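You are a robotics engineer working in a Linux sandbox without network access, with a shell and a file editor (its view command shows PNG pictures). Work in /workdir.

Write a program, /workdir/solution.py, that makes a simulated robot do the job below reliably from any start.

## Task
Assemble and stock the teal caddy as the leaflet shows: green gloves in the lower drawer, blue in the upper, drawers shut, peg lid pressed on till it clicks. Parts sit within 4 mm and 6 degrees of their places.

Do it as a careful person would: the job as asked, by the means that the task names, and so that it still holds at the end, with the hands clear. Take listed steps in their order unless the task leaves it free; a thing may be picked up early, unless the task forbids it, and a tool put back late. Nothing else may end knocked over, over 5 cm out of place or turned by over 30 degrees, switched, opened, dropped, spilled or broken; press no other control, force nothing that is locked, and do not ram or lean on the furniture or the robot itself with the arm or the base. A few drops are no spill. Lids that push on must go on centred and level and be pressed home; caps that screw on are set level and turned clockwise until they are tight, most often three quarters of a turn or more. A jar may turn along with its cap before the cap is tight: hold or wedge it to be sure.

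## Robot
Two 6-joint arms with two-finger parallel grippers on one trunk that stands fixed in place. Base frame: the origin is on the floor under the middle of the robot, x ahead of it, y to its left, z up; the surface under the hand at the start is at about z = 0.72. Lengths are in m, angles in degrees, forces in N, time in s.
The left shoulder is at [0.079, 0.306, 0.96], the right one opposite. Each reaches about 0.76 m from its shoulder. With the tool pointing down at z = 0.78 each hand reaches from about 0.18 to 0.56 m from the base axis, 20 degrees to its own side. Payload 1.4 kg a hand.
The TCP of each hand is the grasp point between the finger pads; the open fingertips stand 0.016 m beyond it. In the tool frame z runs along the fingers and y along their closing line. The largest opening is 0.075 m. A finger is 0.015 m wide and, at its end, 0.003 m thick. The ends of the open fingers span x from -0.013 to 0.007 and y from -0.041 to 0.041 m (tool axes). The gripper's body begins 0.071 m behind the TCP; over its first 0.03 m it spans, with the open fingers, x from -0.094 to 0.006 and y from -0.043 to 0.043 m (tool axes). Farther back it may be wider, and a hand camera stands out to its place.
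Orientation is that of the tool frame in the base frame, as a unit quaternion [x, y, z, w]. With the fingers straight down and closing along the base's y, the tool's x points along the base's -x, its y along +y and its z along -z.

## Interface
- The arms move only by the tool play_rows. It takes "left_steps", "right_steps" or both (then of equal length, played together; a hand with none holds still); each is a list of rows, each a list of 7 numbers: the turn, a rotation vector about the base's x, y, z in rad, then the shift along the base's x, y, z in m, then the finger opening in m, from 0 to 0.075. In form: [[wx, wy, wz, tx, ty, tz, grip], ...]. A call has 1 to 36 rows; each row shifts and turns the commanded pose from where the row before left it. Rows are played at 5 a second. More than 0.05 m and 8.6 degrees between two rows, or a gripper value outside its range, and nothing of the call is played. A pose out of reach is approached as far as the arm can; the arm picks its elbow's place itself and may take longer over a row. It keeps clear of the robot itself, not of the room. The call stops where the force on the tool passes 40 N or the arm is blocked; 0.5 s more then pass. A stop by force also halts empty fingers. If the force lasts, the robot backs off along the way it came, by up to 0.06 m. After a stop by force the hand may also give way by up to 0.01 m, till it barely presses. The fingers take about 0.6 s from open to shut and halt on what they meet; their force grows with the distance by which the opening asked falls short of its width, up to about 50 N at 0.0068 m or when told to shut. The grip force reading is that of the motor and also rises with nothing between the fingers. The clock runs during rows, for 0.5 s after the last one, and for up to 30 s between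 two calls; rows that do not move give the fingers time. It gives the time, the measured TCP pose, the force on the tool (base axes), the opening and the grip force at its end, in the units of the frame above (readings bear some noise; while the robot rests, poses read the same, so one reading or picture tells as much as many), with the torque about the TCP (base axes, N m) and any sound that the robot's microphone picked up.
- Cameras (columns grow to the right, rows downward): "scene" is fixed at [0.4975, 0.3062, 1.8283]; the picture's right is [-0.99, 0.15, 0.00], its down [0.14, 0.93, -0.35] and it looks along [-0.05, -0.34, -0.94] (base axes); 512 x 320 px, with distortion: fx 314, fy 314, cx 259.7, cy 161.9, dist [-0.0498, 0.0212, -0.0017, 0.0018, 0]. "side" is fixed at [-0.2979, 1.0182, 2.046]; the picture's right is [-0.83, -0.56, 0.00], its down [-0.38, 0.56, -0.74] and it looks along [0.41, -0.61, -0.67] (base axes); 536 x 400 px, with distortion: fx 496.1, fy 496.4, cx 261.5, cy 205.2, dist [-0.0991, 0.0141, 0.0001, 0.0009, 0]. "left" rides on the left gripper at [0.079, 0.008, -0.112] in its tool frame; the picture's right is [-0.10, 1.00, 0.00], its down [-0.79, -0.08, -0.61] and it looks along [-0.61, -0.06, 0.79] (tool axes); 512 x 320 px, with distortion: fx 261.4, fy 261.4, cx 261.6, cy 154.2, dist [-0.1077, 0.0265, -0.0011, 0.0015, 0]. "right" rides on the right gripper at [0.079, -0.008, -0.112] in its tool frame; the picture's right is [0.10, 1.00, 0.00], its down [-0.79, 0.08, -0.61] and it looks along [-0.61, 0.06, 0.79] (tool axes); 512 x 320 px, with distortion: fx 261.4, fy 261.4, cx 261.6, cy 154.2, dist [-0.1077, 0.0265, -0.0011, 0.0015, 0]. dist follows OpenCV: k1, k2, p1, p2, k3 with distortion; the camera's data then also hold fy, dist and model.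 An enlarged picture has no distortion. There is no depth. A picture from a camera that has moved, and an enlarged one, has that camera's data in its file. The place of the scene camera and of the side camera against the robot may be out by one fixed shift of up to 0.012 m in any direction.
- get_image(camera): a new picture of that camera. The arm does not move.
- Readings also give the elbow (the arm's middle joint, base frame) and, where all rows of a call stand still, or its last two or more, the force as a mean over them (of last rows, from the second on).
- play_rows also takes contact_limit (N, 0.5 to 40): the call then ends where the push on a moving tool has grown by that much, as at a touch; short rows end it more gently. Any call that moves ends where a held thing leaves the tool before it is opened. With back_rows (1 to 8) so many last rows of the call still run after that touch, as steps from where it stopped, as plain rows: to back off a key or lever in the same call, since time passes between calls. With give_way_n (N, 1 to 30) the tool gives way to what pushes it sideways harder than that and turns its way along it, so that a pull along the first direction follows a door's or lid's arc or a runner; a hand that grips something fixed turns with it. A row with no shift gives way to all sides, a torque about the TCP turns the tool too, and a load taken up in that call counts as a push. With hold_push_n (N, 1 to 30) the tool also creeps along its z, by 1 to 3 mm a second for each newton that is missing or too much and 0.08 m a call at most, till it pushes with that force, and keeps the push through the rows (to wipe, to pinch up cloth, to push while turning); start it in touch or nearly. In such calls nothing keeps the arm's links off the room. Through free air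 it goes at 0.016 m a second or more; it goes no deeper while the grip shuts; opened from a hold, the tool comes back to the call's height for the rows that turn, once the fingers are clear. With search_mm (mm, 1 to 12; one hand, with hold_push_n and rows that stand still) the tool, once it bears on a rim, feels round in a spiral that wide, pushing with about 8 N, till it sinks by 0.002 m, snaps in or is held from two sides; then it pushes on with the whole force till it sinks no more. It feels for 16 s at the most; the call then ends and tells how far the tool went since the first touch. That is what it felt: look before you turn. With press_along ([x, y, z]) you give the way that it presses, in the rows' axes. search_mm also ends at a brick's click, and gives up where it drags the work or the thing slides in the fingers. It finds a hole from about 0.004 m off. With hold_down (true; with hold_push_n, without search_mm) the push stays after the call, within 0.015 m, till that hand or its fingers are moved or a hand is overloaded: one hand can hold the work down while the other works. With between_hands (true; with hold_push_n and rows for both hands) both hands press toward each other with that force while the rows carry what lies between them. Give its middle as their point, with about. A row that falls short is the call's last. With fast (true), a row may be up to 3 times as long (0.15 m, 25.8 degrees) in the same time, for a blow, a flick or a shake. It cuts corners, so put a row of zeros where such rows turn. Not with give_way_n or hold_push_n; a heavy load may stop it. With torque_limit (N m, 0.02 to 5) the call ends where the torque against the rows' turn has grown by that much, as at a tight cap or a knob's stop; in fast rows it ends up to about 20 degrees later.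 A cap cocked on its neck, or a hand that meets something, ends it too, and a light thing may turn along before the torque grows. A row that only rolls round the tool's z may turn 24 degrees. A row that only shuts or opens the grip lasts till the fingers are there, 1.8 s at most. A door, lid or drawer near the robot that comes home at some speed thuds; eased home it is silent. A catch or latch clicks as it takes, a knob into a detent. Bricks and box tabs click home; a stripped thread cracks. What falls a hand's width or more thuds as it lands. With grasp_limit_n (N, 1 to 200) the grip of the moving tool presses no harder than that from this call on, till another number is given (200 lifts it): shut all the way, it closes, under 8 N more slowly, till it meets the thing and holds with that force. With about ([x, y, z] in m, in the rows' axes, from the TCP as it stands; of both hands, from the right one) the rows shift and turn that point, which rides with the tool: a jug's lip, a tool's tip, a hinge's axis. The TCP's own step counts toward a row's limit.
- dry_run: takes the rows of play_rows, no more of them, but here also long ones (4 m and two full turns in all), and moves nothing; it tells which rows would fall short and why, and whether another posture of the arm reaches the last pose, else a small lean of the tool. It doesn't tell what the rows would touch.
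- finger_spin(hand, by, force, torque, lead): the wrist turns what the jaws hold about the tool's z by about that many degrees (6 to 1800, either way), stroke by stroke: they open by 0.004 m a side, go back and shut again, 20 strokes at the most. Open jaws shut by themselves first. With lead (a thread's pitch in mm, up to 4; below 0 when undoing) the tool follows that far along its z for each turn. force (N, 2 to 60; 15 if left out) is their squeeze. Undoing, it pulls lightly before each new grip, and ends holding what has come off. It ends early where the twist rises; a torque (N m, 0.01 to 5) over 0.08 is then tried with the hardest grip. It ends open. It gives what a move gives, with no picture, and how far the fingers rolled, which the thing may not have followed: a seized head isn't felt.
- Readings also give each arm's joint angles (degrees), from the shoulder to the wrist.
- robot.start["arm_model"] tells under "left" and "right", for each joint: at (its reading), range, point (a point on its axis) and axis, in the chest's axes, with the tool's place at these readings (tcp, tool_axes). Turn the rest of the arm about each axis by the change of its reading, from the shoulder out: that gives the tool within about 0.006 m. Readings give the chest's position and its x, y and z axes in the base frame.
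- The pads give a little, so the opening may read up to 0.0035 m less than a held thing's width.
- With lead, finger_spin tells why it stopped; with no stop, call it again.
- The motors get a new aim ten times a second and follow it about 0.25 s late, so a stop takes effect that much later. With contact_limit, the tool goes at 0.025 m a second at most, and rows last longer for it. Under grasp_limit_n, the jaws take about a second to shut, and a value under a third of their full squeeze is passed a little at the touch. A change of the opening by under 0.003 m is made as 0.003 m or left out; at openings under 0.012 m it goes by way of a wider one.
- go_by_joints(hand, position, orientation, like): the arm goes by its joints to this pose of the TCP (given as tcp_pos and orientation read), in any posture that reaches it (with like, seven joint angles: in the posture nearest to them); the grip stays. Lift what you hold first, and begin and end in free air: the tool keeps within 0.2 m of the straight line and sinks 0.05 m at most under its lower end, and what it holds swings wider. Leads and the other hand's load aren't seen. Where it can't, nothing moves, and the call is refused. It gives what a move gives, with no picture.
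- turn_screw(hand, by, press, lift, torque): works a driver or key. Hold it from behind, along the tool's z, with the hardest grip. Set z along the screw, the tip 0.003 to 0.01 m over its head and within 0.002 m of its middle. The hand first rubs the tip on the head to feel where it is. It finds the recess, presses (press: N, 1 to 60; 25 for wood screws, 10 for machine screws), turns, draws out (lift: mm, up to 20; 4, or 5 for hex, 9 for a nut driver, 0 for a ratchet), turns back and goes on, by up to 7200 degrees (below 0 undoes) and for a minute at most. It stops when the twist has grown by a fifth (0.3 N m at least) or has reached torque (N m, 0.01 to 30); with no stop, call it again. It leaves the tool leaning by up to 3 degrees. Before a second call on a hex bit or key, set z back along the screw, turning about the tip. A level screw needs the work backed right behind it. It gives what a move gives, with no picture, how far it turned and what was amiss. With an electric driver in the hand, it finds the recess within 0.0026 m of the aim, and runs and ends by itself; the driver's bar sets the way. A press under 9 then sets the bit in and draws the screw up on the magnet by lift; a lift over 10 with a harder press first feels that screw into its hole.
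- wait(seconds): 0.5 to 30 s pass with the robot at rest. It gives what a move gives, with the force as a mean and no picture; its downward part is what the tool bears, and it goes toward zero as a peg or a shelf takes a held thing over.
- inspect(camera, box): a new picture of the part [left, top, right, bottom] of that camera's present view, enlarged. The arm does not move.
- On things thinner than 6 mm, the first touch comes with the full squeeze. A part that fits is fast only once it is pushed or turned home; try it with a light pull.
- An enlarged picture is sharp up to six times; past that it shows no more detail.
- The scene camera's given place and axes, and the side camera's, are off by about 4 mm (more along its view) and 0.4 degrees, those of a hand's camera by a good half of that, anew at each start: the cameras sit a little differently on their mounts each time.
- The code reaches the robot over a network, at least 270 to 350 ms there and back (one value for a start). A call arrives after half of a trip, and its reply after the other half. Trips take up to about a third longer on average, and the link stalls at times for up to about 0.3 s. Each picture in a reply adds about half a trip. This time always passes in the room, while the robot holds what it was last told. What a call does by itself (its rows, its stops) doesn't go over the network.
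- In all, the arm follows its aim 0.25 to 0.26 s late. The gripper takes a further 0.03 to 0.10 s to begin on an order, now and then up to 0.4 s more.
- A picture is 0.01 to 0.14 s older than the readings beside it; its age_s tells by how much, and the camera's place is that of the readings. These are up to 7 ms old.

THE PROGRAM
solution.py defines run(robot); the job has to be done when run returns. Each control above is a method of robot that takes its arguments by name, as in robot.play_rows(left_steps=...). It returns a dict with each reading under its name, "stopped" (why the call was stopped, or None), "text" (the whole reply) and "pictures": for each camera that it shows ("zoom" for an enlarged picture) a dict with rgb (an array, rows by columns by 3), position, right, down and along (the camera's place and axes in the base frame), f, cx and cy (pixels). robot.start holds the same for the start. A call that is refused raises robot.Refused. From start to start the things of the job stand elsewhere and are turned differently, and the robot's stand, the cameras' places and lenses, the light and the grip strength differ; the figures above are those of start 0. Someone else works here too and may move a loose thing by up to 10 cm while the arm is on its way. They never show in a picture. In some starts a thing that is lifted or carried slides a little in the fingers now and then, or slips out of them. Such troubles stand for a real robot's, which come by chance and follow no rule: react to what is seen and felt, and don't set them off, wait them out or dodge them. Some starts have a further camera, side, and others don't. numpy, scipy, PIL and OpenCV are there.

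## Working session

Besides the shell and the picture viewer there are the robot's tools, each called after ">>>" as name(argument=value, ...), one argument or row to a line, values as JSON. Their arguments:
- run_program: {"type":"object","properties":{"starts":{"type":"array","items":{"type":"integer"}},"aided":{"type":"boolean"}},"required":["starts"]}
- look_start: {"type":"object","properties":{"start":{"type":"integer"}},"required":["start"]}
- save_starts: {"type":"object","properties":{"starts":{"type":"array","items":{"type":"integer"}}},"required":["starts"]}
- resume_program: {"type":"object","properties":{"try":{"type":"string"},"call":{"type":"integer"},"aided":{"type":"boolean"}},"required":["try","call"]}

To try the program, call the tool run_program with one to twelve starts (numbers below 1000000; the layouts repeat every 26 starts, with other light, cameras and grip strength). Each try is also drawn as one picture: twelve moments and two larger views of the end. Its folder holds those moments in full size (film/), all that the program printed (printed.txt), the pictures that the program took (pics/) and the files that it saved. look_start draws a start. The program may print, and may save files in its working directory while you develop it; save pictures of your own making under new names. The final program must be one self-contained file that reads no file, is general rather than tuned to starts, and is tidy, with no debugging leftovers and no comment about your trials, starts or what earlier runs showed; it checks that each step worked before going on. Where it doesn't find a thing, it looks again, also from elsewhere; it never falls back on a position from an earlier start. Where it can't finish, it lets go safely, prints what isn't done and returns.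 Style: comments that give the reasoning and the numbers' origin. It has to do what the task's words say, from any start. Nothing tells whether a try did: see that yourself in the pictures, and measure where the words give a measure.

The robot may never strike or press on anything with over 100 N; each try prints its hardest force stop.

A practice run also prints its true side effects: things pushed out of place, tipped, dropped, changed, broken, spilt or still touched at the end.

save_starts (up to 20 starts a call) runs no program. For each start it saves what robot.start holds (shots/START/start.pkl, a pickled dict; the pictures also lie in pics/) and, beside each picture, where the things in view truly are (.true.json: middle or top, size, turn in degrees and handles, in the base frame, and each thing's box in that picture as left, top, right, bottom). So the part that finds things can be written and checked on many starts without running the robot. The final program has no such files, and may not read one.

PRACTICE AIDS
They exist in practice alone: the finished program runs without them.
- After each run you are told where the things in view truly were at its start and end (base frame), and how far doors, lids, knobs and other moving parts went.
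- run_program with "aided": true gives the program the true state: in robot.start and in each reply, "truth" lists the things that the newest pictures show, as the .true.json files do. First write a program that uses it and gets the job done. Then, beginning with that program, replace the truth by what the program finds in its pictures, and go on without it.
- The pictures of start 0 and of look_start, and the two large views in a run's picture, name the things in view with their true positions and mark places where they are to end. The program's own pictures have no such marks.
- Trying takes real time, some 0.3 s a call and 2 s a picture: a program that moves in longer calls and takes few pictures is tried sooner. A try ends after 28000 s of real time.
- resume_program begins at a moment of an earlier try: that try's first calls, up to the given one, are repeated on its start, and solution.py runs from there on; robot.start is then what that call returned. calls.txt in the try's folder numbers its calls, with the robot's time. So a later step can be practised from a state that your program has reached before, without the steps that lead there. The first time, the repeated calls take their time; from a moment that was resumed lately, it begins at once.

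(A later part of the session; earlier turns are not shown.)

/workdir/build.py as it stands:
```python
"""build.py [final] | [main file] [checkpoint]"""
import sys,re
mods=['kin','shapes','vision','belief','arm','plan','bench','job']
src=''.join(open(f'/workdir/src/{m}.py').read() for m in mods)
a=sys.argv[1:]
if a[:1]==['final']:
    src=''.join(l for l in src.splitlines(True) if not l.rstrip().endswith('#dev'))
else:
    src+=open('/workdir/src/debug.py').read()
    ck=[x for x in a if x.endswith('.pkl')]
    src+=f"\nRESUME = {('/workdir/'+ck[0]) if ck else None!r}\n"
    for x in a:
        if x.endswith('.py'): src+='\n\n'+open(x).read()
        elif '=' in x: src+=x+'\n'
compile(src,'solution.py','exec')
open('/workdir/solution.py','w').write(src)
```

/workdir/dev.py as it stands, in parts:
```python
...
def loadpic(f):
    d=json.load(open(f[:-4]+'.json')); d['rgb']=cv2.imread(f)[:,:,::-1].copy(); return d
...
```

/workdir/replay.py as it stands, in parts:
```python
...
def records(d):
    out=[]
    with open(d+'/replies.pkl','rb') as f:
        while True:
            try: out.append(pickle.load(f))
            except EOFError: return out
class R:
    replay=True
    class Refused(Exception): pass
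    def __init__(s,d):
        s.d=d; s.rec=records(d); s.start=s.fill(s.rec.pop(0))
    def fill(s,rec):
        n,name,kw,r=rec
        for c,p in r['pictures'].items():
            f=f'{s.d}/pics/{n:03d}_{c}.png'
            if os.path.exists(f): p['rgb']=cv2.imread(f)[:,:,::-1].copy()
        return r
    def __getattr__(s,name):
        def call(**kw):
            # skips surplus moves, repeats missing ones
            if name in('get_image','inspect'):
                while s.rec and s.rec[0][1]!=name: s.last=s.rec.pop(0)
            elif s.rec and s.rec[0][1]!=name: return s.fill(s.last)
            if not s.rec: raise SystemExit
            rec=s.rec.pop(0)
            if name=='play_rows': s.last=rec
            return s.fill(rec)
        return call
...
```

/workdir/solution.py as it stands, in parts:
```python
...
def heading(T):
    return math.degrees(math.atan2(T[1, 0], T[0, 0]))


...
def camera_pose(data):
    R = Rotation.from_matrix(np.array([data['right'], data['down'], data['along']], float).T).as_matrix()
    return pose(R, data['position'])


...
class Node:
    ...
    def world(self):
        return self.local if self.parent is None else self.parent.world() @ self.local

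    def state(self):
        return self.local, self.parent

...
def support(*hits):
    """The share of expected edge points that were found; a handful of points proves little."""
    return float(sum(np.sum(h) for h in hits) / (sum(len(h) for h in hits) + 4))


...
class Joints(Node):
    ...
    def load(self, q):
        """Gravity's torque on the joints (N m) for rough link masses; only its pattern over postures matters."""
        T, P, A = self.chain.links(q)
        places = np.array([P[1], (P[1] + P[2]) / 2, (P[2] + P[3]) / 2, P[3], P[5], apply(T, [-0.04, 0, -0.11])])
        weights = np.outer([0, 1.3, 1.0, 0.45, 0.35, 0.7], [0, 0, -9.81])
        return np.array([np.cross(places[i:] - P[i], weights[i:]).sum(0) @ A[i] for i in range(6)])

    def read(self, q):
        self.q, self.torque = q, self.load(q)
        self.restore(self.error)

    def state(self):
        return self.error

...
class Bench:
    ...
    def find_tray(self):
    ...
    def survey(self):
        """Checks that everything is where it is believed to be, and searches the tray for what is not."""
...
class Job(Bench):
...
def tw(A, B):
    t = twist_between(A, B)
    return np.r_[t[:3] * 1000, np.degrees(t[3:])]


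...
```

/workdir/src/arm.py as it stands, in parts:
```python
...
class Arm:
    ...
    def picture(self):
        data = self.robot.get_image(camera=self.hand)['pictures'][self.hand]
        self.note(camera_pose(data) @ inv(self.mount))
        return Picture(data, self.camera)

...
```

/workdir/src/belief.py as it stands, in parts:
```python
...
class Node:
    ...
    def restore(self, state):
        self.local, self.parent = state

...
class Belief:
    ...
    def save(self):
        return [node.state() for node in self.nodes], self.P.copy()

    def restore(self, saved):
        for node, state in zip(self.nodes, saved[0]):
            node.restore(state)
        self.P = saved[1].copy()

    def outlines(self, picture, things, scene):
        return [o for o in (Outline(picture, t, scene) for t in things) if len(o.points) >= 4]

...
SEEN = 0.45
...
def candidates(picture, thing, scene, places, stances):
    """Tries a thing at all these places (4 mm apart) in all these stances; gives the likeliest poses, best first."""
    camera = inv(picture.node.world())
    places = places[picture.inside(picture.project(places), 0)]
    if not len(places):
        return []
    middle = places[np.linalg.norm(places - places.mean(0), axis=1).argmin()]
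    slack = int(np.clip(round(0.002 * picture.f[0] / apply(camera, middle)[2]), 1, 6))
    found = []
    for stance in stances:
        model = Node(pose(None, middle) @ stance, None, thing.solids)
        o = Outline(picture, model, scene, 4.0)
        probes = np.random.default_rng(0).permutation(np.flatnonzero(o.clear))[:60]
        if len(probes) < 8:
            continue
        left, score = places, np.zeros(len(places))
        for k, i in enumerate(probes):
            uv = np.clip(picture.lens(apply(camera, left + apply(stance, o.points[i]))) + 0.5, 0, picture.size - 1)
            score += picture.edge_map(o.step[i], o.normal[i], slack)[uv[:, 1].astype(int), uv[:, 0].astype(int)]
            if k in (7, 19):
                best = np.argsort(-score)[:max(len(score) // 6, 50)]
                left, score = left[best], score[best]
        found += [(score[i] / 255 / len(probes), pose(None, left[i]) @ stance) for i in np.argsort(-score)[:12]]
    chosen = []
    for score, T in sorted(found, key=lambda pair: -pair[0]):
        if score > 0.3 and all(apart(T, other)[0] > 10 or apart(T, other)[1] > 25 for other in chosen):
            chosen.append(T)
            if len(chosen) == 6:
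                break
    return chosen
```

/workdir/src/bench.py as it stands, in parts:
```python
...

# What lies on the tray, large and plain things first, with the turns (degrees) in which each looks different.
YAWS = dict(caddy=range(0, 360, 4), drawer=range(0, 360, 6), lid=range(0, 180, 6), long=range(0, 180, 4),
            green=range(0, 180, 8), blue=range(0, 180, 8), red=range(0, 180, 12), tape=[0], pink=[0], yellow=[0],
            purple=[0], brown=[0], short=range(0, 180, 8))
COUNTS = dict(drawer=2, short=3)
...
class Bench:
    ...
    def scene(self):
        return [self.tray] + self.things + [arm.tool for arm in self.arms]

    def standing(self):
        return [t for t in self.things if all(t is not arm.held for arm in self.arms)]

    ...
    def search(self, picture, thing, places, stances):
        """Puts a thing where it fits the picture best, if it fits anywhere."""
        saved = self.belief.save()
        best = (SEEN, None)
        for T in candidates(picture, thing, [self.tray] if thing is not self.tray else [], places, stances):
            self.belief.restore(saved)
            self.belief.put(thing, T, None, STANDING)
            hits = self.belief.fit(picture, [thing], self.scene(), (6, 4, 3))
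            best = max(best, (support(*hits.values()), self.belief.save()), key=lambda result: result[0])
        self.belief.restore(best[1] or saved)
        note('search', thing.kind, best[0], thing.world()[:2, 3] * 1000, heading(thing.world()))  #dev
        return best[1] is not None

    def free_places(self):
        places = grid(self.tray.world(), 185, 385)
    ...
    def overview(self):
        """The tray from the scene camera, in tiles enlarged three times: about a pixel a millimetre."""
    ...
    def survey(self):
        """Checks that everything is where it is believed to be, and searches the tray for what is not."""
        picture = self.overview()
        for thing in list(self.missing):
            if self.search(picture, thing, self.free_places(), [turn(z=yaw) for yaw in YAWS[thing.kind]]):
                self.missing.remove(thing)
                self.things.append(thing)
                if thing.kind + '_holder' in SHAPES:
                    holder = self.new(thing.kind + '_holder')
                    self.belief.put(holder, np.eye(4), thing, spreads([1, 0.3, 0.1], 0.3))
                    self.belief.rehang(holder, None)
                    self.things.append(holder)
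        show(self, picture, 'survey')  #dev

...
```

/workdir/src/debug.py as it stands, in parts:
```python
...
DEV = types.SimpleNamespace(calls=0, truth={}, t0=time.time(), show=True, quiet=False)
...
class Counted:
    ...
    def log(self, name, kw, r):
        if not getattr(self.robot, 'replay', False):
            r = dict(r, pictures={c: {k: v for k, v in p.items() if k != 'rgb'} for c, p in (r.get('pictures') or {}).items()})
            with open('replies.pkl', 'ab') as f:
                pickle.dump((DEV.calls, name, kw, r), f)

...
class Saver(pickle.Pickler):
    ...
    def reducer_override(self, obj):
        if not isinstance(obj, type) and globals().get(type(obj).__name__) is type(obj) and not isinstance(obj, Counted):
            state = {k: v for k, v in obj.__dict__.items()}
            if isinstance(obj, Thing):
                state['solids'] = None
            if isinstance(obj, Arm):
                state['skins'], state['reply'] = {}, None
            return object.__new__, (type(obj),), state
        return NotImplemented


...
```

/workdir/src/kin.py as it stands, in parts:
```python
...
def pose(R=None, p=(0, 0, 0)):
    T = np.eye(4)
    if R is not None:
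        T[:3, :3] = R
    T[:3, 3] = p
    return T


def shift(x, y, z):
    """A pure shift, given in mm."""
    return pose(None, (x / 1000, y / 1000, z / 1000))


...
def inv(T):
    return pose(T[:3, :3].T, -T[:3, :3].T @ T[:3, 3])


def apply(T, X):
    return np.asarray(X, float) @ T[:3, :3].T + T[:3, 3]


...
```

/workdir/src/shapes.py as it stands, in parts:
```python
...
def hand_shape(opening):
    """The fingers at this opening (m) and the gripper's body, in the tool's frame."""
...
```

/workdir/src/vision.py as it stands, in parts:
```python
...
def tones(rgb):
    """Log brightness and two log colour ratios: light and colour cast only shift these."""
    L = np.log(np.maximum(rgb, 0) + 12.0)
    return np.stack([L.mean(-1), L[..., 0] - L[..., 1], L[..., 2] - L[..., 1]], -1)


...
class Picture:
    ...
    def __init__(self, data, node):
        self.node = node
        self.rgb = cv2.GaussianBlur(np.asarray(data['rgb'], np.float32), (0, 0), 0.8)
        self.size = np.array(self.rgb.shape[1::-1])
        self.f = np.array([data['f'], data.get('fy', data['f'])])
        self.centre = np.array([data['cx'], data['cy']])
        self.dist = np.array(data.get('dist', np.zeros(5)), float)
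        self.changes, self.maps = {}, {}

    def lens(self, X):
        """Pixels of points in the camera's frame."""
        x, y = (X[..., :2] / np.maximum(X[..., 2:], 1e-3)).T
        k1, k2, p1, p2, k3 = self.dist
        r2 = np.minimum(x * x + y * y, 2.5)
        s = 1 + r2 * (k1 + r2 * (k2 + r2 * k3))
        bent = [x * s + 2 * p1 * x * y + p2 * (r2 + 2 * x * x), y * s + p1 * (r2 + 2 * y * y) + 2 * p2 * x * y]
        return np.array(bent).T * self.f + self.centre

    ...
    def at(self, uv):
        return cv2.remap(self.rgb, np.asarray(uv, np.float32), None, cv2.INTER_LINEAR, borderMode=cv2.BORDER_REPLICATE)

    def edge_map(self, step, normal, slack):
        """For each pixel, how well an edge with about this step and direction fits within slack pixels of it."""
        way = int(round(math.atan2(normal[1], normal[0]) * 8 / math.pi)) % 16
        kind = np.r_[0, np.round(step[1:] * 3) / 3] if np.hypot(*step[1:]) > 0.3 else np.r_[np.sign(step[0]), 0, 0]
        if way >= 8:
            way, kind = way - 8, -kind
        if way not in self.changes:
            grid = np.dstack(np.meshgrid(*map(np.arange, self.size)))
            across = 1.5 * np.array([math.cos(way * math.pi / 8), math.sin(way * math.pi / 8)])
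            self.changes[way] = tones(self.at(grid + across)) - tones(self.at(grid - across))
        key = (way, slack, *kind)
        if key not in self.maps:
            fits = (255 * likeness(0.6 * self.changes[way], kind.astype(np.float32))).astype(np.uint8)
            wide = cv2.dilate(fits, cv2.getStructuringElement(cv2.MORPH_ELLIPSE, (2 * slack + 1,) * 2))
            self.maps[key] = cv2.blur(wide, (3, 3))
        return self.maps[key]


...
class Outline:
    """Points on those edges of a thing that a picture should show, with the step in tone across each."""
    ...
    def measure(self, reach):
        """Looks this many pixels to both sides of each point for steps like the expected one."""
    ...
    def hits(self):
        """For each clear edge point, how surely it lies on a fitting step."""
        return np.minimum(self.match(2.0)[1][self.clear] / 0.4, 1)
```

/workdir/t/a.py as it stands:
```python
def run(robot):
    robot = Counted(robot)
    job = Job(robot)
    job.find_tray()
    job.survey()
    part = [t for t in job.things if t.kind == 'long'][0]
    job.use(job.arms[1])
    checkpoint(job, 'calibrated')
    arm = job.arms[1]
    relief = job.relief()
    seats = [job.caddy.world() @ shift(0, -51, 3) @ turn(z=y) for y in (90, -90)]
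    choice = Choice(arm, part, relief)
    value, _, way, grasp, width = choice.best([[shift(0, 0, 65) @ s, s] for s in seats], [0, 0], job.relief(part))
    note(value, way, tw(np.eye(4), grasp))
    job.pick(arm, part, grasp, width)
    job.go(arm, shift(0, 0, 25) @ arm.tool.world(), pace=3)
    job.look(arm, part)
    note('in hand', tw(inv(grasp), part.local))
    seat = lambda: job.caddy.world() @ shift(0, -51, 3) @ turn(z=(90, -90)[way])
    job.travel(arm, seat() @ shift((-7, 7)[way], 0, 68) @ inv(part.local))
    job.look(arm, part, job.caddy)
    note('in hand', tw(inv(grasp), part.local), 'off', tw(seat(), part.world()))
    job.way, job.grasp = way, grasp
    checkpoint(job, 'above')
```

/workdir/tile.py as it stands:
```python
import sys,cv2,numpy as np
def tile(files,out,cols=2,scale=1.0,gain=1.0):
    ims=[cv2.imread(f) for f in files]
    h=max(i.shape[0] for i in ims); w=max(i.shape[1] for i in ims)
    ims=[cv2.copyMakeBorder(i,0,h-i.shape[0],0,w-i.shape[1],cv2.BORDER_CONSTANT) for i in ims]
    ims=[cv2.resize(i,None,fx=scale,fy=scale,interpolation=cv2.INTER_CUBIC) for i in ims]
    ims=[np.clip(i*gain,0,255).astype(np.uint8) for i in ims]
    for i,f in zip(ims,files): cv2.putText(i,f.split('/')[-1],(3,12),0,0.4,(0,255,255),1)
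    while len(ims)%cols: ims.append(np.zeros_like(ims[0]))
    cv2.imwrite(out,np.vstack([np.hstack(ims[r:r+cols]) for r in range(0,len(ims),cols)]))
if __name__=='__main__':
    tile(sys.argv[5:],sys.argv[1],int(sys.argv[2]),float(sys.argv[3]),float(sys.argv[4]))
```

>>> run_program(
  starts=[12],
  aided=true,
)

```text
start 12: the program crashed; ended at 78 s after 26 calls; force stops 0; side effects: none; picture: runs/013_start12/film.png
truly, at the start (base frame, m): long divider middle [0.57, -0.21, 0.753], turned 0.0 degrees; short divider middle [0.405, -0.07, 0.747], turned -90.0 degrees; short divider middle [0.405, -0.112, 0.747], turned -90.0 degrees; short divider middle [0.405, -0.154, 0.747], turned -90.0 degrees; white drawer middle [0.565, 0.32, 0.746], turned -90.0 degrees; white drawer middle [0.565, 0.193, 0.746], turned -90.0 degrees; green glove bundle middle [0.38, 0.325, 0.734], turned -90.0 degrees; blue glove bundle middle [0.38, 0.23, 0.734], turned -90.0 degrees; plaster tape roll middle [0.355, 0.15, 0.736], turned -90.0 degrees; pink lotion bottle middle [0.43, -0.335, 0.78], turned -90.0 degrees; red dressing carton middle [0.43, -0.255, 0.764], turned -90.0 degrees; brown antiseptic bottle middle [0.345, -0.205, 0.763], turned -90.0 degrees; yellow cotton bud tub middle [0.345, -0.27, 0.764], turned -90.0 degrees; purple gauze roll middle [0.345, -0.34, 0.761], turned -90.0 degrees; peg lid middle [0.575, -0.31, 0.746], turned -90.0 degrees; grey parts tray middle [0.48, -0.005, 0.729], turned -90.0 degrees
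truly, at the end (base frame, m): long divider middle [0.57, -0.21, 0.753], turned 0.0 degrees; short divider middle [0.405, -0.07, 0.747], turned -90.0 degrees; short divider middle [0.405, -0.112, 0.747], turned -90.0 degrees; short divider middle [0.405, -0.154, 0.747], turned -90.0 degrees; white drawer middle [0.565, 0.32, 0.746], turned -90.0 degrees; white drawer middle [0.565, 0.193, 0.746], turned -90.0 degrees; green glove bundle middle [0.38, 0.325, 0.734], turned -90.0 degrees; blue glove bundle middle [0.38, 0.23, 0.734], turned -90.0 degrees; plaster tape roll middle [0.355, 0.15, 0.736], turned -90.0 degrees; pink lotion bottle middle [0.43, -0.335, 0.78], turned -90.0 degrees; red dressing carton middle [0.43, -0.255, 0.764], turned -90.0 degrees; brown antiseptic bottle middle [0.345, -0.205, 0.763], turned -90.0 degrees; yellow cotton bud tub middle [0.345, -0.27, 0.764], turned -90.0 degrees; purple gauze roll middle [0.345, -0.34, 0.761], turned -90.0 degrees; peg lid middle [0.575, -0.31, 0.746], turned -90.0 degrees; grey parts tray middle [0.48, -0.005, 0.729], turned -90.0 degrees
13] search short 0.84 [ 398.38 -108.61] -0.01
[13] search short 0.84 [ 397.82 -150.63] -0.04
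[13] search short 0.84 [398.02 -66.83] -0.17
[14]   r tcp [ 363.79 -221.11  959.  ] lag [ -1.39 -37.77   5.  ] F [-2.5, -0.9, -1.8] op 75.00 
[15]   r tcp [ 362.8  -183.31  954.5 ] lag [-2.39  0.03  0.5 ] F [-1.9, -0.6, -0.8] op 75.00 
[16]   r tcp [ 364.9  -183.91  953.6 ] lag [-0.29 -0.57 -0.4 ] F [-1.1, -0.8, 0.2] op 75.00 
[17] look right hand:0.76/134 caddy:0.81/311 drawer:0.75/20 drawer:0.61/25 lid:0.81/69 red:0.79/49 tape:0.71/10 pink:0.79/54 yellow:0.81/22 purple:0.72/34 brown:0.78/36 short:0.83/19 short_holder:0.50/19 short:0.83/20 short_holder:0.30/19 short:0.83/19 short_holder:0.62/19
[18]   r tcp [ 388.81 -135.72  924.86] lag [1.38 1.29 0.79] F [0.8, -0.1, -0.2] op 75.00 
[19]   r tcp [ 388.41 -137.24  922.77] lag [ 1.04 -0.19 -1.26] F [1.2, 0.0, 0.1] op 75.00 
[20] look right hand:0.83/135 caddy:0.86/332 lid:0.84/94 long:0.11/34 long_holder:0.01/12 green:0.91/43 blue:0.88/53 tape:0.88/82 short:0.85/23 short_holder:0.53/11 short:0.71/10 short:0.85/23 short_holder:0.61/23
[21]   r tcp [ 416.92 -207.56  915.17] lag [-0.26  0.17  0.93] F [-1.0, 1.0, 0.3] op 75.00 
[22]   r tcp [ 416.62 -206.98  913.19] lag [-0.37  1.21 -0.84] F [0.0, 0.6, 1.2] op 75.00 
[23] look right hand:0.64/177 caddy:0.87/262 lid:0.75/104 red:0.75/36 pink:0.66/55
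[24]   r tcp [367.32 -98.55 914.74] lag [ 0.4  -0.86  0.97] F [-0.7, -1.0, 0.0] op 75.00 
[25]   r tcp [366.93 -97.65 913.05] lag [ 0.01 -0.04 -0.97] F [1.1, 0.8, 1.9] op 75.00 
[26] look right hand:0.81/135 caddy:0.75/264 drawer:0.87/49 drawer:0.75/36 lid:0.79/60 red:0.90/57 tape:0.86/52 pink:0.67/43 yellow:0.73/14 brown:0.48/11 short:0.87/26 short_holder:0.13/23 short:0.86/24 short_holder:0.51/21 short:0.85/23 short_holder:0.57/22
[26] checkpoint calibrated real 118 s
Traceback (most recent call last):
  File "solution.py", line 1304, in run
    note(value, way, tw(np.eye(4), grasp))
                     ~~^^^^^^^^^^^^^^^^^^
  File "solution.py", line 1201, in tw
    t = twist_between(A, B)
  File "solution.py", line 58, in twist_between
    D = inv(A) @ B
        ~~~~~~~^~~
ValueError: matmul: Input operand 1 does not have enough dimensions (has 0, gufunc core with signature (n?,k),(k,m?)->(n?,m?) requires 1)
```

```bash
cd /workdir && grep search runs/013_start12/printed.txt; cat runs/013_start12/pics/0{08,09,10,11,12,13}_zoom.json | cut -c120-; wc -l src/*.py; python3 replay.py runs/013_start12 prof 2>&1 | grep -v "^\[" | cut -c1-150 | head -50
```

```text
[7] search tray 0.94 [478.63  -6.04] 0.10
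[13] search caddy 0.66 [559.49 -15.11] 0.02
[13] search drawer 0.79 [569.92 323.26] 0.06
[13] search drawer 0.74 [569.85 196.76] 0.11
[13] search lid 0.70 [ 569.97 -305.92] 179.85
[13] search long 0.89 [438.76 370.81] 0.11
[13] search green 0.87 [374.31 328.16] 178.41
[13] search blue 0.87 [374.15 232.48] -179.55
[13] search red 0.72 [ 423.86 -251.68] 0.70
[13] search tape 0.94 [348.94 153.1 ] 0.80
[13] search pink 0.86 [ 423.42 -330.97] -1.19
[13] search yellow 0.79 [ 338.15 -266.32] 2.81
[13] search purple 0.77 [ 338.52 -336.43] -1.96
[13] search brown 0.83 [ 337.8  -201.79] -0.26
[13] search short 0.84 [ 398.38 -108.61] -0.01
[13] search short 0.84 [ 397.82 -150.63] -0.04
[13] search short 0.84 [398.02 -66.83] -0.17
0.2083, -0.1711, -0.963], "f": 931.9, "cx": 510.9, "cy": 312.5, "age_s": 0.097}{"position": [0.2267, 0.0731, 1.7962], "right": [-0.6347, -0.7727, 0.0], "down": [-0.7441, 0.6112, -0.2695], "along": [0.2083, -0.1711, -0.963], "f": 931.9, "cx": 510.9, "cy": 98.9, "age_s": 0.095}{"position": [0.2267, 0.0731, 1.7962], "right": [-0.6347, -0.7727, 0.0], "down": [-0.7441, 0.6112, -0.2695], "along": [0.2083, -0.1711, -0.963], "f": 919.3, "cx": 509.3, "cy": -114.2, "age_s": 0.103}
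  164 src/arm.py
  183 src/belief.py
  221 src/bench.py
   99 src/debug.py
    4 src/job.py
  144 src/kin.py
  130 src/plan.py
  162 src/shapes.py
  179 src/vision.py
 1286 total
Traceback (most recent call last):
  File "/workdir/replay.py", line 35, in <module>
    r=R(d)
  File "/workdir/replay.py", line 14, in __init__
    s.d=d; s.rec=records(d); s.start=s.fill(s.rec.pop(0))
                 ~~~~~~~^^^
  File "/workdir/replay.py", line 6, in records
    with open(d+'/replies.pkl','rb') as f:
         ~~~~^^^^^^^^^^^^^^^^^^^^^^^
FileNotFoundError: [Errno 2] No such file or directory: '/workdir/runs/013_start12/replies.pkl'cat: runs/013_start12/pics/008_zoom.json: No such file or directory
cat: runs/013_start12/pics/009_zoom.json: No such file or directory
cat: runs/013_start12/pics/010_zoom.json: No such file or directory
```

View /workdir/runs/013_start12/o013_survey.jpg

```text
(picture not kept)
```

```bash
cd /workdir && python3 - <<'EOF'
s=open('src/debug.py').read()
s=s.replace("if not getattr(self.robot, 'replay', False):","if type(self.robot).__name__ != 'Replay':")
s=s.replace("""            if isinstance(obj, Arm):""","""            if isinstance(obj, Picture):
                state['changes'], state['maps'], state['rgb'] = {}, {}, None
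            if isinstance(obj, Arm):""")
open('src/debug.py','w').write(s)
s=open('replay.py').read()
s=s.replace("class R:\n    replay=True\n","class Replay:\n").replace("r=R(d)","r=Replay(d)")
s=s.replace("""        s.d=d; s.rec=records(d); s.start=s.fill(s.rec.pop(0))
""","""        s.d=d; s.rec=records(d)
        files=[f for f in sorted(glob.glob(d+'/pics/*.png'),key=lambda f:int(os.path.basename(f).split('_')[0])) if not os.path.basename(f).startswith('000')]
        taken=[r[0] for r in s.rec if r[1] in('get_image','inspect')]
        s.files=dict(zip(taken[::-1],files[::-1]))
        s.start=s.fill(s.rec.pop(0))
""")
s=s.replace("f=f'{s.d}/pics/{n:03d}_{c}.png'","f=s.files.get(n,f'{s.d}/pics/000_{c}.png')")
open('replay.py','w').write(s)
EOF
rm runs/01[23]*/ck*.pkl
cat > /tmp/s1.py <<'EOF'
import sys; sys.path.insert(0,'/workdir')
from dev import *
ns={'__name__':'sol'}; exec(compile(open('/workdir/solution.py').read(),'/workdir/solution.py','exec'),ns); globals().update({k:v for k,v in ns.items() if k[:2]!='__'})
import cProfile,pstats
d='runs/013_start12/pics/'
class F:
    start=pickle.load(open('shots/12/start.pkl','rb')); z=sorted(glob.glob(d+'*zoom.png'))
    def get_image(s,camera): return {'pictures':{'scene':loadpic(d+'010_scene.png')}}
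    def inspect(s,camera,box): return {'pictures':{'zoom':loadpic(s.z.pop(0))}}
J=Job(F()); J.park=lambda a:None; DEV.show=False
J.find_tray()
pr=cProfile.Profile(); pr.runcall(J.survey); pstats.Stats(pr).sort_stats('cumtime').print_stats(22)
EOF
python3 /tmp/s1.py | cut -c1-150
```

```text
[0] search tray 0.93 [477.9  -10.99] 0.08
[0] search caddy 0.66 [558.85 -18.43] 0.01
[0] search drawer 0.79 [569.44 319.91] 0.03
[0] search drawer 0.74 [569.38 193.74] 0.08
[0] search lid 0.67 [ 568.28 -308.8 ] 179.51
[0] search long 0.91 [ 564.15 -209.4 ] -0.13
[0] search green 0.87 [373.53 325.65] -1.62
[0] search blue 0.87 [373.33 229.93] -179.61
[0] search red 0.67 [ 423.46 -254.55] -0.83
[0] search tape 0.95 [348.52 150.41] 2.90
[0] search pink 0.45 [0. 0.] 0.00
[0] search yellow 0.79 [ 337.74 -268.68] 2.79
[0] search purple 0.81 [ 338.06 -339.4 ] 0.86
[0] search brown 0.79 [ 337.47 -204.33] 4.96
[0] search short 0.84 [397.6  -69.28] -0.19
[0] search short 0.84 [ 397.33 -153.05] -0.06
[0] search short 0.84 [ 397.65 -111.16] -0.06
         2537580 function calls (2536628 primitive calls) in 19.998 seconds

   Ordered by: cumulative time
   List reduced from 321 to 22 due to restriction <22>

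   ncalls  tottime  percall  cumtime  percall filename:lineno(function)
        1    0.001    0.001   19.998   19.998 /workdir/solution.py:1073(survey)
       16    0.006    0.000   19.764    1.235 /workdir/solution.py:1034(search)
       16    1.951    0.122   16.572    1.036 /workdir/solution.py:639(candidates)
    23243    0.810    0.000    8.740    0.000 /workdir/solution.py:367(edge_map)
      425    4.200    0.010    6.852    0.016 /workdir/solution.py:327(likeness)
       76    0.111    0.001    3.120    0.041 /workdir/solution.py:584(fit)
    39616    2.883    0.000    2.883    0.000 {method 'reduce' of 'numpy.ufunc' objects}
    26827    2.783    0.000    2.865    0.000 /workdir/solution.py:349(lens)
     6802    0.012    0.000    2.541    0.000 {method 'sum' of 'numpy.ndarray' objects}
      648    0.286    0.000    2.170    0.003 /workdir/solution.py:415(__init__)
      648    0.828    0.001    1.264    0.002 /workdir/solution.py:385(cast)
    76244    1.221    0.000    1.245    0.000 /workdir/solution.py:48(apply)
      988    0.025    0.000    1.007    0.001 /workdir/solution.py:558(nudge)
      228    0.001    0.000    0.890    0.004 /workdir/solution.py:570(outlines)
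      456    0.002    0.000    0.889    0.002 /workdir/solution.py:571(<genexpr>)
    24544    0.018    0.000    0.551    0.000 /workdir/solution.py:511(nudge)
    24544    0.112    0.000    0.533    0.000 /workdir/solution.py:52(nudged)
     2160    0.013    0.000    0.469    0.000 /workdir/solution.py:695(restore)
```

```bash
cd /workdir && python3 - <<'EOF'
import json,glob
for s in range(32):
    f=glob.glob(f'shots/{s}/**/*scene.json',recursive=True)[0]; d=json.load(open(f))
    print(s,d['position'],d['right'][:2],d['along'],d['f'])
EOF
python3 tile.py v/a.png 6 0.55 1.2 $(for s in $(seq 0 29); do find shots/$s -name '*scene.png'; done)
```

```text
0 [0.4975, 0.3062, 1.8283] [-0.9892, 0.1463] [-0.0508, -0.3436, -0.9377] 314.0
1 [0.3548, -0.007, 1.8035] [-0.8534, -0.5212] [0.1019, -0.1668, -0.9807] 292.4
2 [0.3015, -0.0663, 1.8884] [-0.2257, -0.9742] [0.2097, -0.0486, -0.9766] 336.4
3 [0.6017, -0.2365, 1.7975] [0.4471, 0.8945] [-0.1673, 0.0836, -0.9824] 256.5
4 [0.1832, 0.1432, 2.1162] [-0.6728, -0.7398] [0.1815, -0.165, -0.9694] 344.1
5 [0.6034, 0.2964, 1.7576] [-0.867, 0.4984] [-0.1804, -0.3139, -0.9322] 290.7
6 [0.3178, 0.0819, 1.8457] [-0.6894, -0.7243] [0.1789, -0.1703, -0.969] 268.4
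7 [0.2674, -0.0317, 1.8804] [-0.4909, -0.8712] [0.1688, -0.0951, -0.9811] 279.3
8 [0.2691, 0.1198, 1.8267] [-0.6603, -0.751] [0.2421, -0.2129, -0.9466] 321.9
9 [0.2123, -0.0755, 1.8446] [-0.0084, -1.0] [0.2459, -0.0021, -0.9693] 350.0
10 [0.1483, 0.1654, 1.792] [-0.5381, -0.8429] [0.3253, -0.2077, -0.9225] 334.0
11 [0.5041, 0.2368, 1.8425] [-0.9868, 0.1622] [-0.0533, -0.3241, -0.9445] 317.0
12 [0.2267, 0.0731, 1.7962] [-0.6347, -0.7727] [0.2083, -0.1711, -0.963] 315.5
13 [0.2654, 0.1409, 1.8179] [-0.8351, -0.5501] [0.1559, -0.2367, -0.959] 248.4
14 [0.2189, 0.1798, 1.7866] [-0.8129, -0.5824] [0.1444, -0.2016, -0.9687] 242.4
15 [0.1967, 0.1701, 1.8025] [-0.7458, -0.6662] [0.2111, -0.2363, -0.9485] 260.4
16 [0.2639, 0.2865, 1.7935] [-0.8293, -0.5588] [0.1802, -0.2674, -0.9466] 270.5
17 [0.3835, -0.1652, 1.8344] [0.23, -0.9732] [0.0796, 0.0188, -0.9966] 304.7
18 [0.632, 0.209, 1.7752] [-0.7664, 0.6423] [-0.2355, -0.281, -0.9304] 292.0
19 [0.645, -0.1608, 1.9283] [0.1006, 0.9949] [-0.1577, 0.016, -0.9874] 329.2
20 [0.5166, 0.0833, 1.8282] [-0.8575, 0.5146] [-0.055, -0.0916, -0.9943] 338.4
21 [0.2465, 0.1663, 1.809] [-0.834, -0.5518] [0.1582, -0.2392, -0.958] 292.0
22 [0.4287, 0.3735, 1.759] [-0.9771, -0.2126] [0.0772, -0.3547, -0.9318] 273.2
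23 [0.6386, -0.0905, 1.8719] [0.513, 0.8584] [-0.1217, 0.0728, -0.9899] 273.1
24 [0.4905, 0.3376, 1.7574] [-0.9819, 0.1896] [-0.0666, -0.345, -0.9363] 291.5
25 [0.2492, -0.314, 1.8453] [0.6514, -0.7588] [0.1962, 0.1684, -0.966] 377.4
26 [0.4482, 0.2998, 1.7829] [-0.9998, -0.0201] [0.0073, -0.361, -0.9325] 301.0
27 [0.2329, 0.0214, 1.8714] [-0.7538, -0.6571] [0.1154, -0.1324, -0.9845] 244.0
28 [0.2881, -0.0711, 1.8676] [-0.0009, -1.0] [0.2251, -0.0002, -0.9743] 400.5
29 [0.3102, 0.1675, 1.7597] [-0.9085, -0.4179] [0.141, -0.3064, -0.9414] 294.1
30 [0.3345, 0.33, 1.7613] [-0.9599, -0.2804] [0.1049, -0.359, -0.9274] 276.4
31 [0.4867, 0.0389, 1.8799] [-0.8304, 0.5572] [-0.0934, -0.1391, -0.9859] 257.7
```

View /workdir/v/a.png

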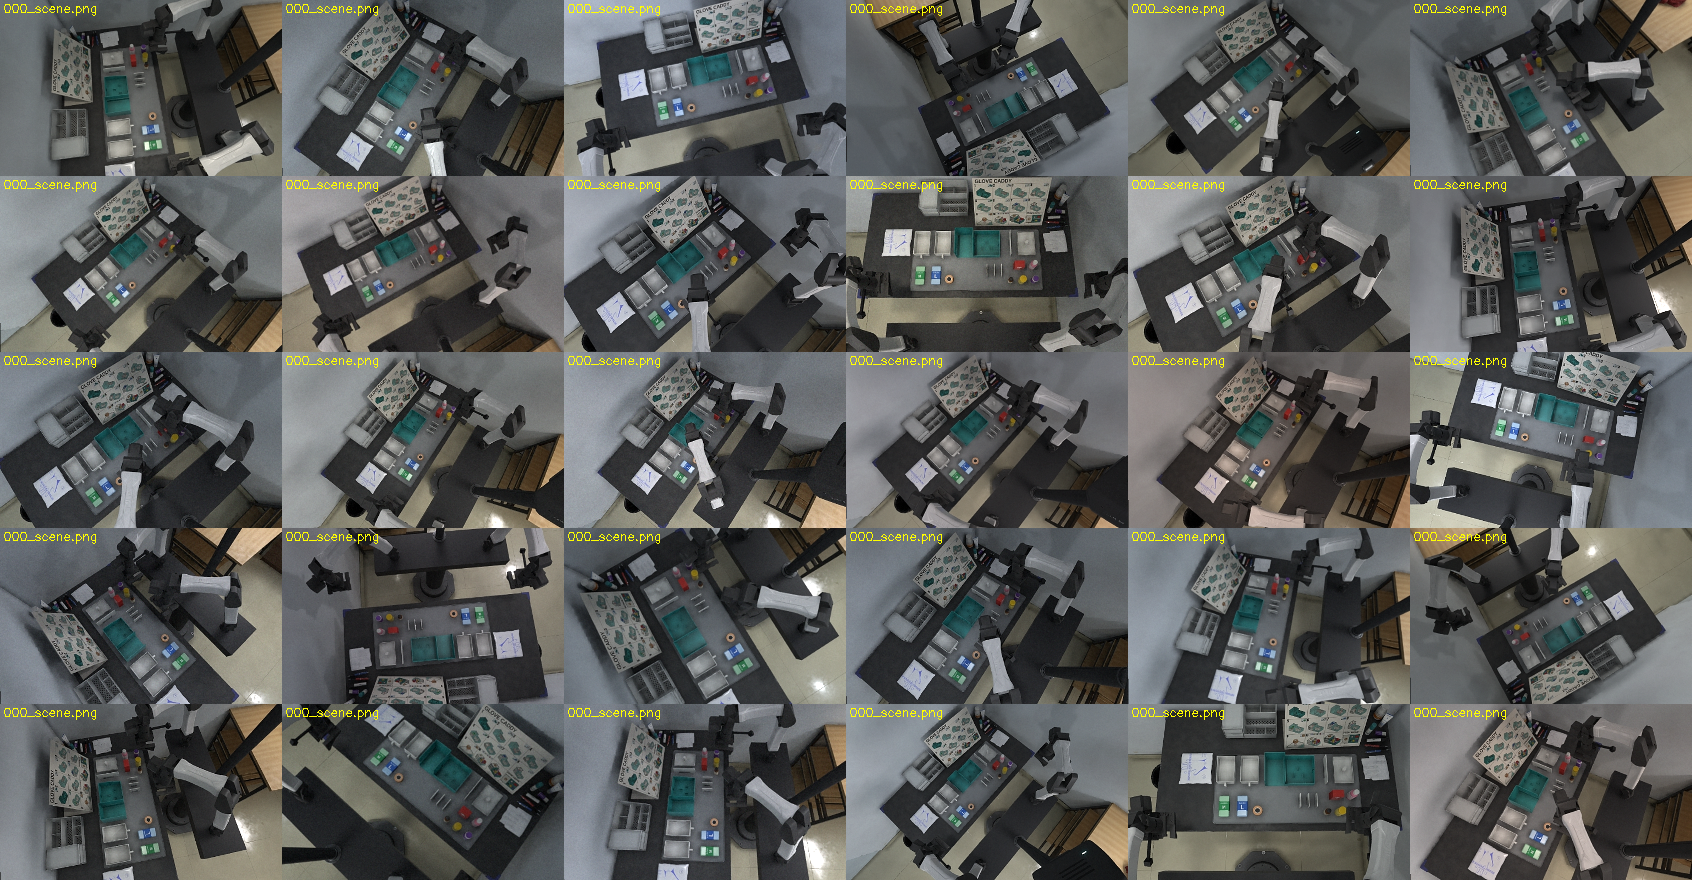

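```bash
cd /workdir && cat > /tmp/s1.py <<'EOF'
import sys; sys.path.insert(0,'/workdir')
from dev import *
ns={'__name__':'sol'}; exec(compile(open('/workdir/solution.py').read(),'/workdir/solution.py','exec'),ns); globals().update({k:v for k,v in ns.items() if k[:2]!='__'})
d='runs/013_start12/pics/'
class F:
    start=pickle.load(open('shots/12/start.pkl','rb')); z=sorted(glob.glob(d+'*zoom.png'))
    def get_image(s,camera): return {'pictures':{'scene':loadpic(d+'010_scene.png')}}
    def inspect(s,camera,box): return {'pictures':{'zoom':loadpic(s.z.pop(0))}}
print(F.start['pictures']['scene']['position'],F.start['pictures']['scene']['f'],loadpic(d+'010_scene.png')['position'])
F.start['pictures']['scene']=loadpic(d+'000_scene.png')
J=Job(F()); J.park=lambda a:None; DEV.show=False
J.find_tray()
of=J.belief.fit
def fit(p,th,*a,**k):
    T0=th[0].world(); h=of(p,th,*a,**k)
    if th[0].kind in('long','pink'): print('   ',T0[:3,3]*1000,round(heading(T0)),'->',th[0].world()[:3,3]*1000,round(heading(th[0].world())),round(support(*h.values()),2),sum(len(x) for x in h.values()), tw(camera_pose(F.start['pictures']['scene']),J.overhead.local))
    return h
J.belief.fit=fit
J.survey()
EOF
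python3 /tmp/s1.py | cut -c1-150
```

```text
[0.23 0.07 1.8 ] 315.5 [0.2267, 0.0731, 1.7962]
[0] search tray 0.93 [477.9  -10.99] 0.08
[0] search caddy 0.66 [558.85 -18.43] 0.01
[0] search drawer 0.79 [569.44 319.91] 0.03
[0] search drawer 0.74 [569.38 193.74] 0.08
[0] search lid 0.67 [ 568.28 -308.8 ] 179.51
    [ 562.7  -208.18  724.  ] 0 -> [ 564.15 -209.4   724.  ] 0 0.91 41 [ 1.06 -1.83 -1.73 -0.19 -0.05  0.03]
    [406.12 367.66 724.  ] 0 -> [405.31 367.92 724.  ] 0 0.89 51 [ 1.04 -1.99 -1.69 -0.19 -0.05  0.03]
    [362.12 367.61 724.  ] 0 -> [361.   367.82 724.  ] 0 0.88 52 [ 1.04 -2.01 -1.71 -0.19 -0.05  0.03]
    [382.12 367.63 724.  ] 0 -> [381.61 367.88 724.  ] 0 0.86 51 [ 1.05 -1.98 -1.69 -0.19 -0.05  0.03]
    [438.12 367.69 724.  ] 0 -> [438.02 367.96 724.  ] 0 0.89 49 [ 1.06 -1.95 -1.69 -0.19 -0.05  0.03]
    [ 554.7  -208.19  724.  ] 176 -> [ 559.69 -209.4   724.  ] 180 0.86 41 [ 1.15 -1.74 -1.78 -0.2  -0.05  0.03]
[0] search long 0.91 [ 564.15 -209.4 ] -0.13
[0] search green 0.87 [373.53 325.65] -1.62
[0] search blue 0.87 [373.33 229.93] -179.61
[0] search red 0.67 [ 423.46 -254.55] -0.83
[0] search tape 0.95 [348.52 150.41] 2.90
    [ 422.4  -331.92  724.  ] 0 -> [ 422.4  -331.92  724.  ] 0 0.0 0 [ 0.98 -2.16 -2.06 -0.23 -0.05  0.03]
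    [ 338.4  -331.99  724.  ] 0 -> [ 338.67 -335.06  724.  ] 1 0.32 43 [ 0.74 -2.16 -2.13 -0.24 -0.03  0.03]
    [ 338.41 -343.99  724.  ] 0 -> [ 341.22 -344.4   724.  ] -1 0.34 40 [ 1.05 -2.04 -2.09 -0.22 -0.05  0.04]
[0] search pink 0.45 [0. 0.] 0.00
[0] search yellow 0.79 [ 337.74 -268.68] 2.79
[0] search purple 0.81 [ 338.06 -339.4 ] 0.86
[0] search brown 0.79 [ 337.47 -204.33] 4.96
[0] search short 0.84 [397.6  -69.28] -0.19
[0] search short 0.84 [ 397.33 -153.05] -0.06
[0] search short 0.84 [ 397.65 -111.16] -0.06
```

```bash
cd /workdir && python3 - <<'EOF'
s=open('src/vision.py').read()
s=s.replace('''        self.changes, self.maps = {}, {}

    def lens(self, X):
        """Pixels of points in the camera's frame."""
        x, y = (X[..., :2] / np.maximum(X[..., 2:], 1e-3)).T
''','''        self.changes, self.maps = {}, {}
        self.unclaimed = np.ones(self.rgb.shape[:2], np.uint8)

    def lens(self, X):
        """Pixels of points in the camera's frame."""
        flat = X[..., :2] / np.maximum(X[..., 2:], 1e-3)
        if not self.dist.any():
            return flat * self.f + self.centre
        x, y = flat.T
''')
s=s.replace('''    def edge_map(self, step, normal, slack):
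        """For each pixel, how well an edge with about this step and direction fits within slack pixels of it."""''','''    def claim(self, outline):
        """Edges that belong to a known thing are no evidence for another."""
        for u, v in np.round(outline.uv).astype(int).tolist():
            cv2.circle(self.unclaimed, (u, v), 3, 0, -1)

    def edge_map(self, step, normal, slack):
        """For every second pixel, how well an edge with about this step and direction fits within slack of them."""''')
s=s.replace('''            self.changes[way] = tones(self.at(grid + across)) - tones(self.at(grid - across))''','''            self.changes[way] = tones(self.at(grid + across)) - tones(self.at(grid - across))''')
s=s.replace("grid = np.dstack(np.meshgrid(*map(np.arange, self.size)))","grid = np.dstack(np.meshgrid(*(np.arange(0, n, 2) for n in self.size)))")
open('src/vision.py','w').write(s)
s=open('src/belief.py').read()
s=s.replace("slack = int(np.clip(round(0.002 * picture.f[0] / apply(camera, middle)[2]), 1, 6))","slack = int(np.clip(round(0.001 * picture.f[0] / apply(camera, middle)[2]), 1, 3))")
s=s.replace('''        left, score = places, np.zeros(len(places))
        for k, i in enumerate(probes):
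            uv = np.clip(picture.lens(apply(camera, left + apply(stance, o.points[i]))) + 0.5, 0, picture.size - 1)
            score += picture.edge_map(o.step[i], o.normal[i], slack)[uv[:, 1].astype(int), uv[:, 0].astype(int)]
            if k in (7, 19):
                best = np.argsort(-score)[:max(len(score) // 6, 50)]
                left, score = left[best], score[best]
        found += [(score[i] / 255 / len(probes), pose(None, left[i]) @ stance) for i in np.argsort(-score)[:12]]
''','''        left, score = apply(camera, places), np.zeros(len(places))
        for k, i in enumerate(probes):
            uv = picture.lens(left + camera[:3, :3] @ apply(stance, o.points[i]))
            u, v = np.clip(uv + 1, 0, picture.size - 1).astype(int).T
            score += picture.edge_map(o.step[i], o.normal[i], slack)[v // 2, u // 2] * picture.unclaimed[v, u]
            if k in (7, 19):
                best = np.argsort(-score)[:max(len(score) // 6, 50)]
                left, score = left[best], score[best]
        found += [(score[i] / 255 / len(probes), pose(None, apply(inv(camera), left[i])) @ stance)
                  for i in np.argsort(-score)[:12]]
''')
open('src/belief.py','w').write(s)
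s=open('src/bench.py').read()
s=s.replace('''            hits = self.belief.fit(picture, [thing], self.scene(), (6, 4, 3))
            best = max(best, (support(*hits.values()), self.belief.save()), key=lambda result: result[0])
        self.belief.restore(best[1] or saved)
''','''            self.belief.fit(picture, [thing], self.scene(), (6, 4, 3))
            for o in self.belief.outlines(picture, [thing], self.scene()):
                o.measure(3)
                u, v = o.uv[o.clear].astype(int).T
                best = max(best, (support(o.hits() * picture.unclaimed[v, u]), self.belief.save()), key=lambda result: result[0])
        self.belief.restore(best[1] or saved)
''')
s=s.replace("best = (SEEN, None)","best = (0.35, None)")
s=s.replace('''        picture = self.overview()
        for thing in list(self.missing):''','''        picture = self.overview()
        for thing in [self.tray] + self.standing():
            picture.claim(Outline(picture, thing, self.scene(), 2))
        for thing in list(self.missing):''')
s=s.replace('''                self.things.append(thing)
                if thing''','''                self.things.append(thing)
                picture.claim(Outline(picture, thing, self.scene(), 2))
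                if thing''')
s=s.replace('''YAWS = dict(caddy=range(0, 360, 4), drawer=range(0, 360, 6), lid=range(0, 180, 6), long=range(0, 180, 4),
            green=range(0, 180, 8), blue=range(0, 180, 8), red=range(0, 180, 12), tape=[0], pink=[0], yellow=[0],
            purple=[0], brown=[0], short=range(0, 180, 8))''','''YAWS = dict(caddy=range(0, 360, 4), green=range(0, 180, 9), blue=range(0, 180, 9), red=range(0, 180, 10),
            tape=[0], pink=[0], yellow=[0], purple=[0], brown=[0],
            drawer=range(0, 360, 6), lid=range(0, 180, 6), long=range(0, 180, 4), short=range(0, 180, 9))''')
s=s.replace("# What lies on the tray, large and plain things first,","# What lies on the tray, coloured and large things first,")
open('src/bench.py','w').write(s)
s=open('/tmp/s1.py').read()
s=s.replace("J.find_tray()","for a in J.arms: a.tool.solids=hand_shape(.07)[:1]; a.foot.local=shift(0,0,-900)\nJ.find_tray()").replace("J.survey()","t=time.time(); J.survey(); print(time.time()-t)")
open('/tmp/s1.py','w').write(s)
EOF
python3 build.py t/a.py; python3 /tmp/s1.py | cut -c1-150
```

```text
[0.23 0.07 1.8 ] 315.5 [0.2267, 0.0731, 1.7962]
[0] search tray 0.94 [477.59 -10.17] 0.07
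[0] search caddy 0.59 [558.49 -17.96] 0.01
[0] search green 0.86 [373.28 323.83] -1.60
[0] search blue 0.85 [373.14 228.87] 0.58
[0] search red 0.73 [ 422.51 -254.72] -179.30
[0] search tape 0.92 [347.59 149.79] 0.59
    [ 421.49 -332.5   724.  ] 0 -> [ 421.87 -333.81  724.  ] 0 0.86 50 [ 0.14 -1.84 -1.87 -0.25  0.05  0.  ]
    [ 329.48 -316.58  724.  ] 0 -> [ 331.84 -321.54  724.  ] -2 0.27 51 [ 0.11 -1.47 -1.82 -0.22  0.04  0.01]
    [ 337.49 -332.57  724.  ] 0 -> [ 336.62 -335.25  724.  ] -8 0.44 49 [-0.02 -1.61 -1.77 -0.22  0.06 -0.01]
[0] search pink 0.81 [ 421.87 -333.81] -0.47
[0] search yellow 0.84 [ 336.53 -268.96] 2.71
[0] search purple 0.76 [ 336.84 -339.12] -2.42
[0] search brown 0.88 [ 336.26 -204.42] 5.71
[0] search drawer 0.65 [567.05 194.12] 0.06
[0] search drawer 0.57 [ 557.95 -302.61] 0.07
[0] search lid 0.35 [0. 0.] 0.00
    [ 556.42 -207.23  724.  ] 0 -> [ 561.64 -208.77  724.  ] 0 0.91 41 [ 0.51 -2.45 -2.52 -0.33  0.03  0.01]
    [552.11 272.77 724.  ] 0 -> [557.59 272.29 724.  ] 0 0.87 45 [ 0.59 -2.52 -2.52 -0.34  0.03  0.01]
    [ 544.42 -207.24  724.  ] 0 -> [ 548.33 -208.76  724.  ] 0 0.84 42 [ 0.45 -2.51 -2.49 -0.33  0.03  0.01]
    [564.11 272.77 724.  ] 0 -> [565.4  272.31 724.  ] 0 0.86 46 [ 0.53 -2.63 -2.51 -0.34  0.02  0.01]
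    [ 568.42 -207.22  724.  ] 0 -> [ 562.18 -208.75  724.  ] 0 0.91 41 [ 0.28 -2.73 -2.41 -0.33  0.03  0.01]
    [ 552.42 -207.23  724.  ] 176 -> [ 559.76 -208.77  724.  ] -180 0.91 42 [ 0.52 -2.43 -2.5  -0.34  0.04  0.01]
[0] search long 0.91 [ 559.76 -208.77] -179.94
[0] search short 0.84 [ 396.09 -110.96] -0.04
[0] search short 0.84 [ 395.76 -152.83] -0.05
[0] search short 0.84 [396.25 -68.91] -0.23
13.517677307128906
```

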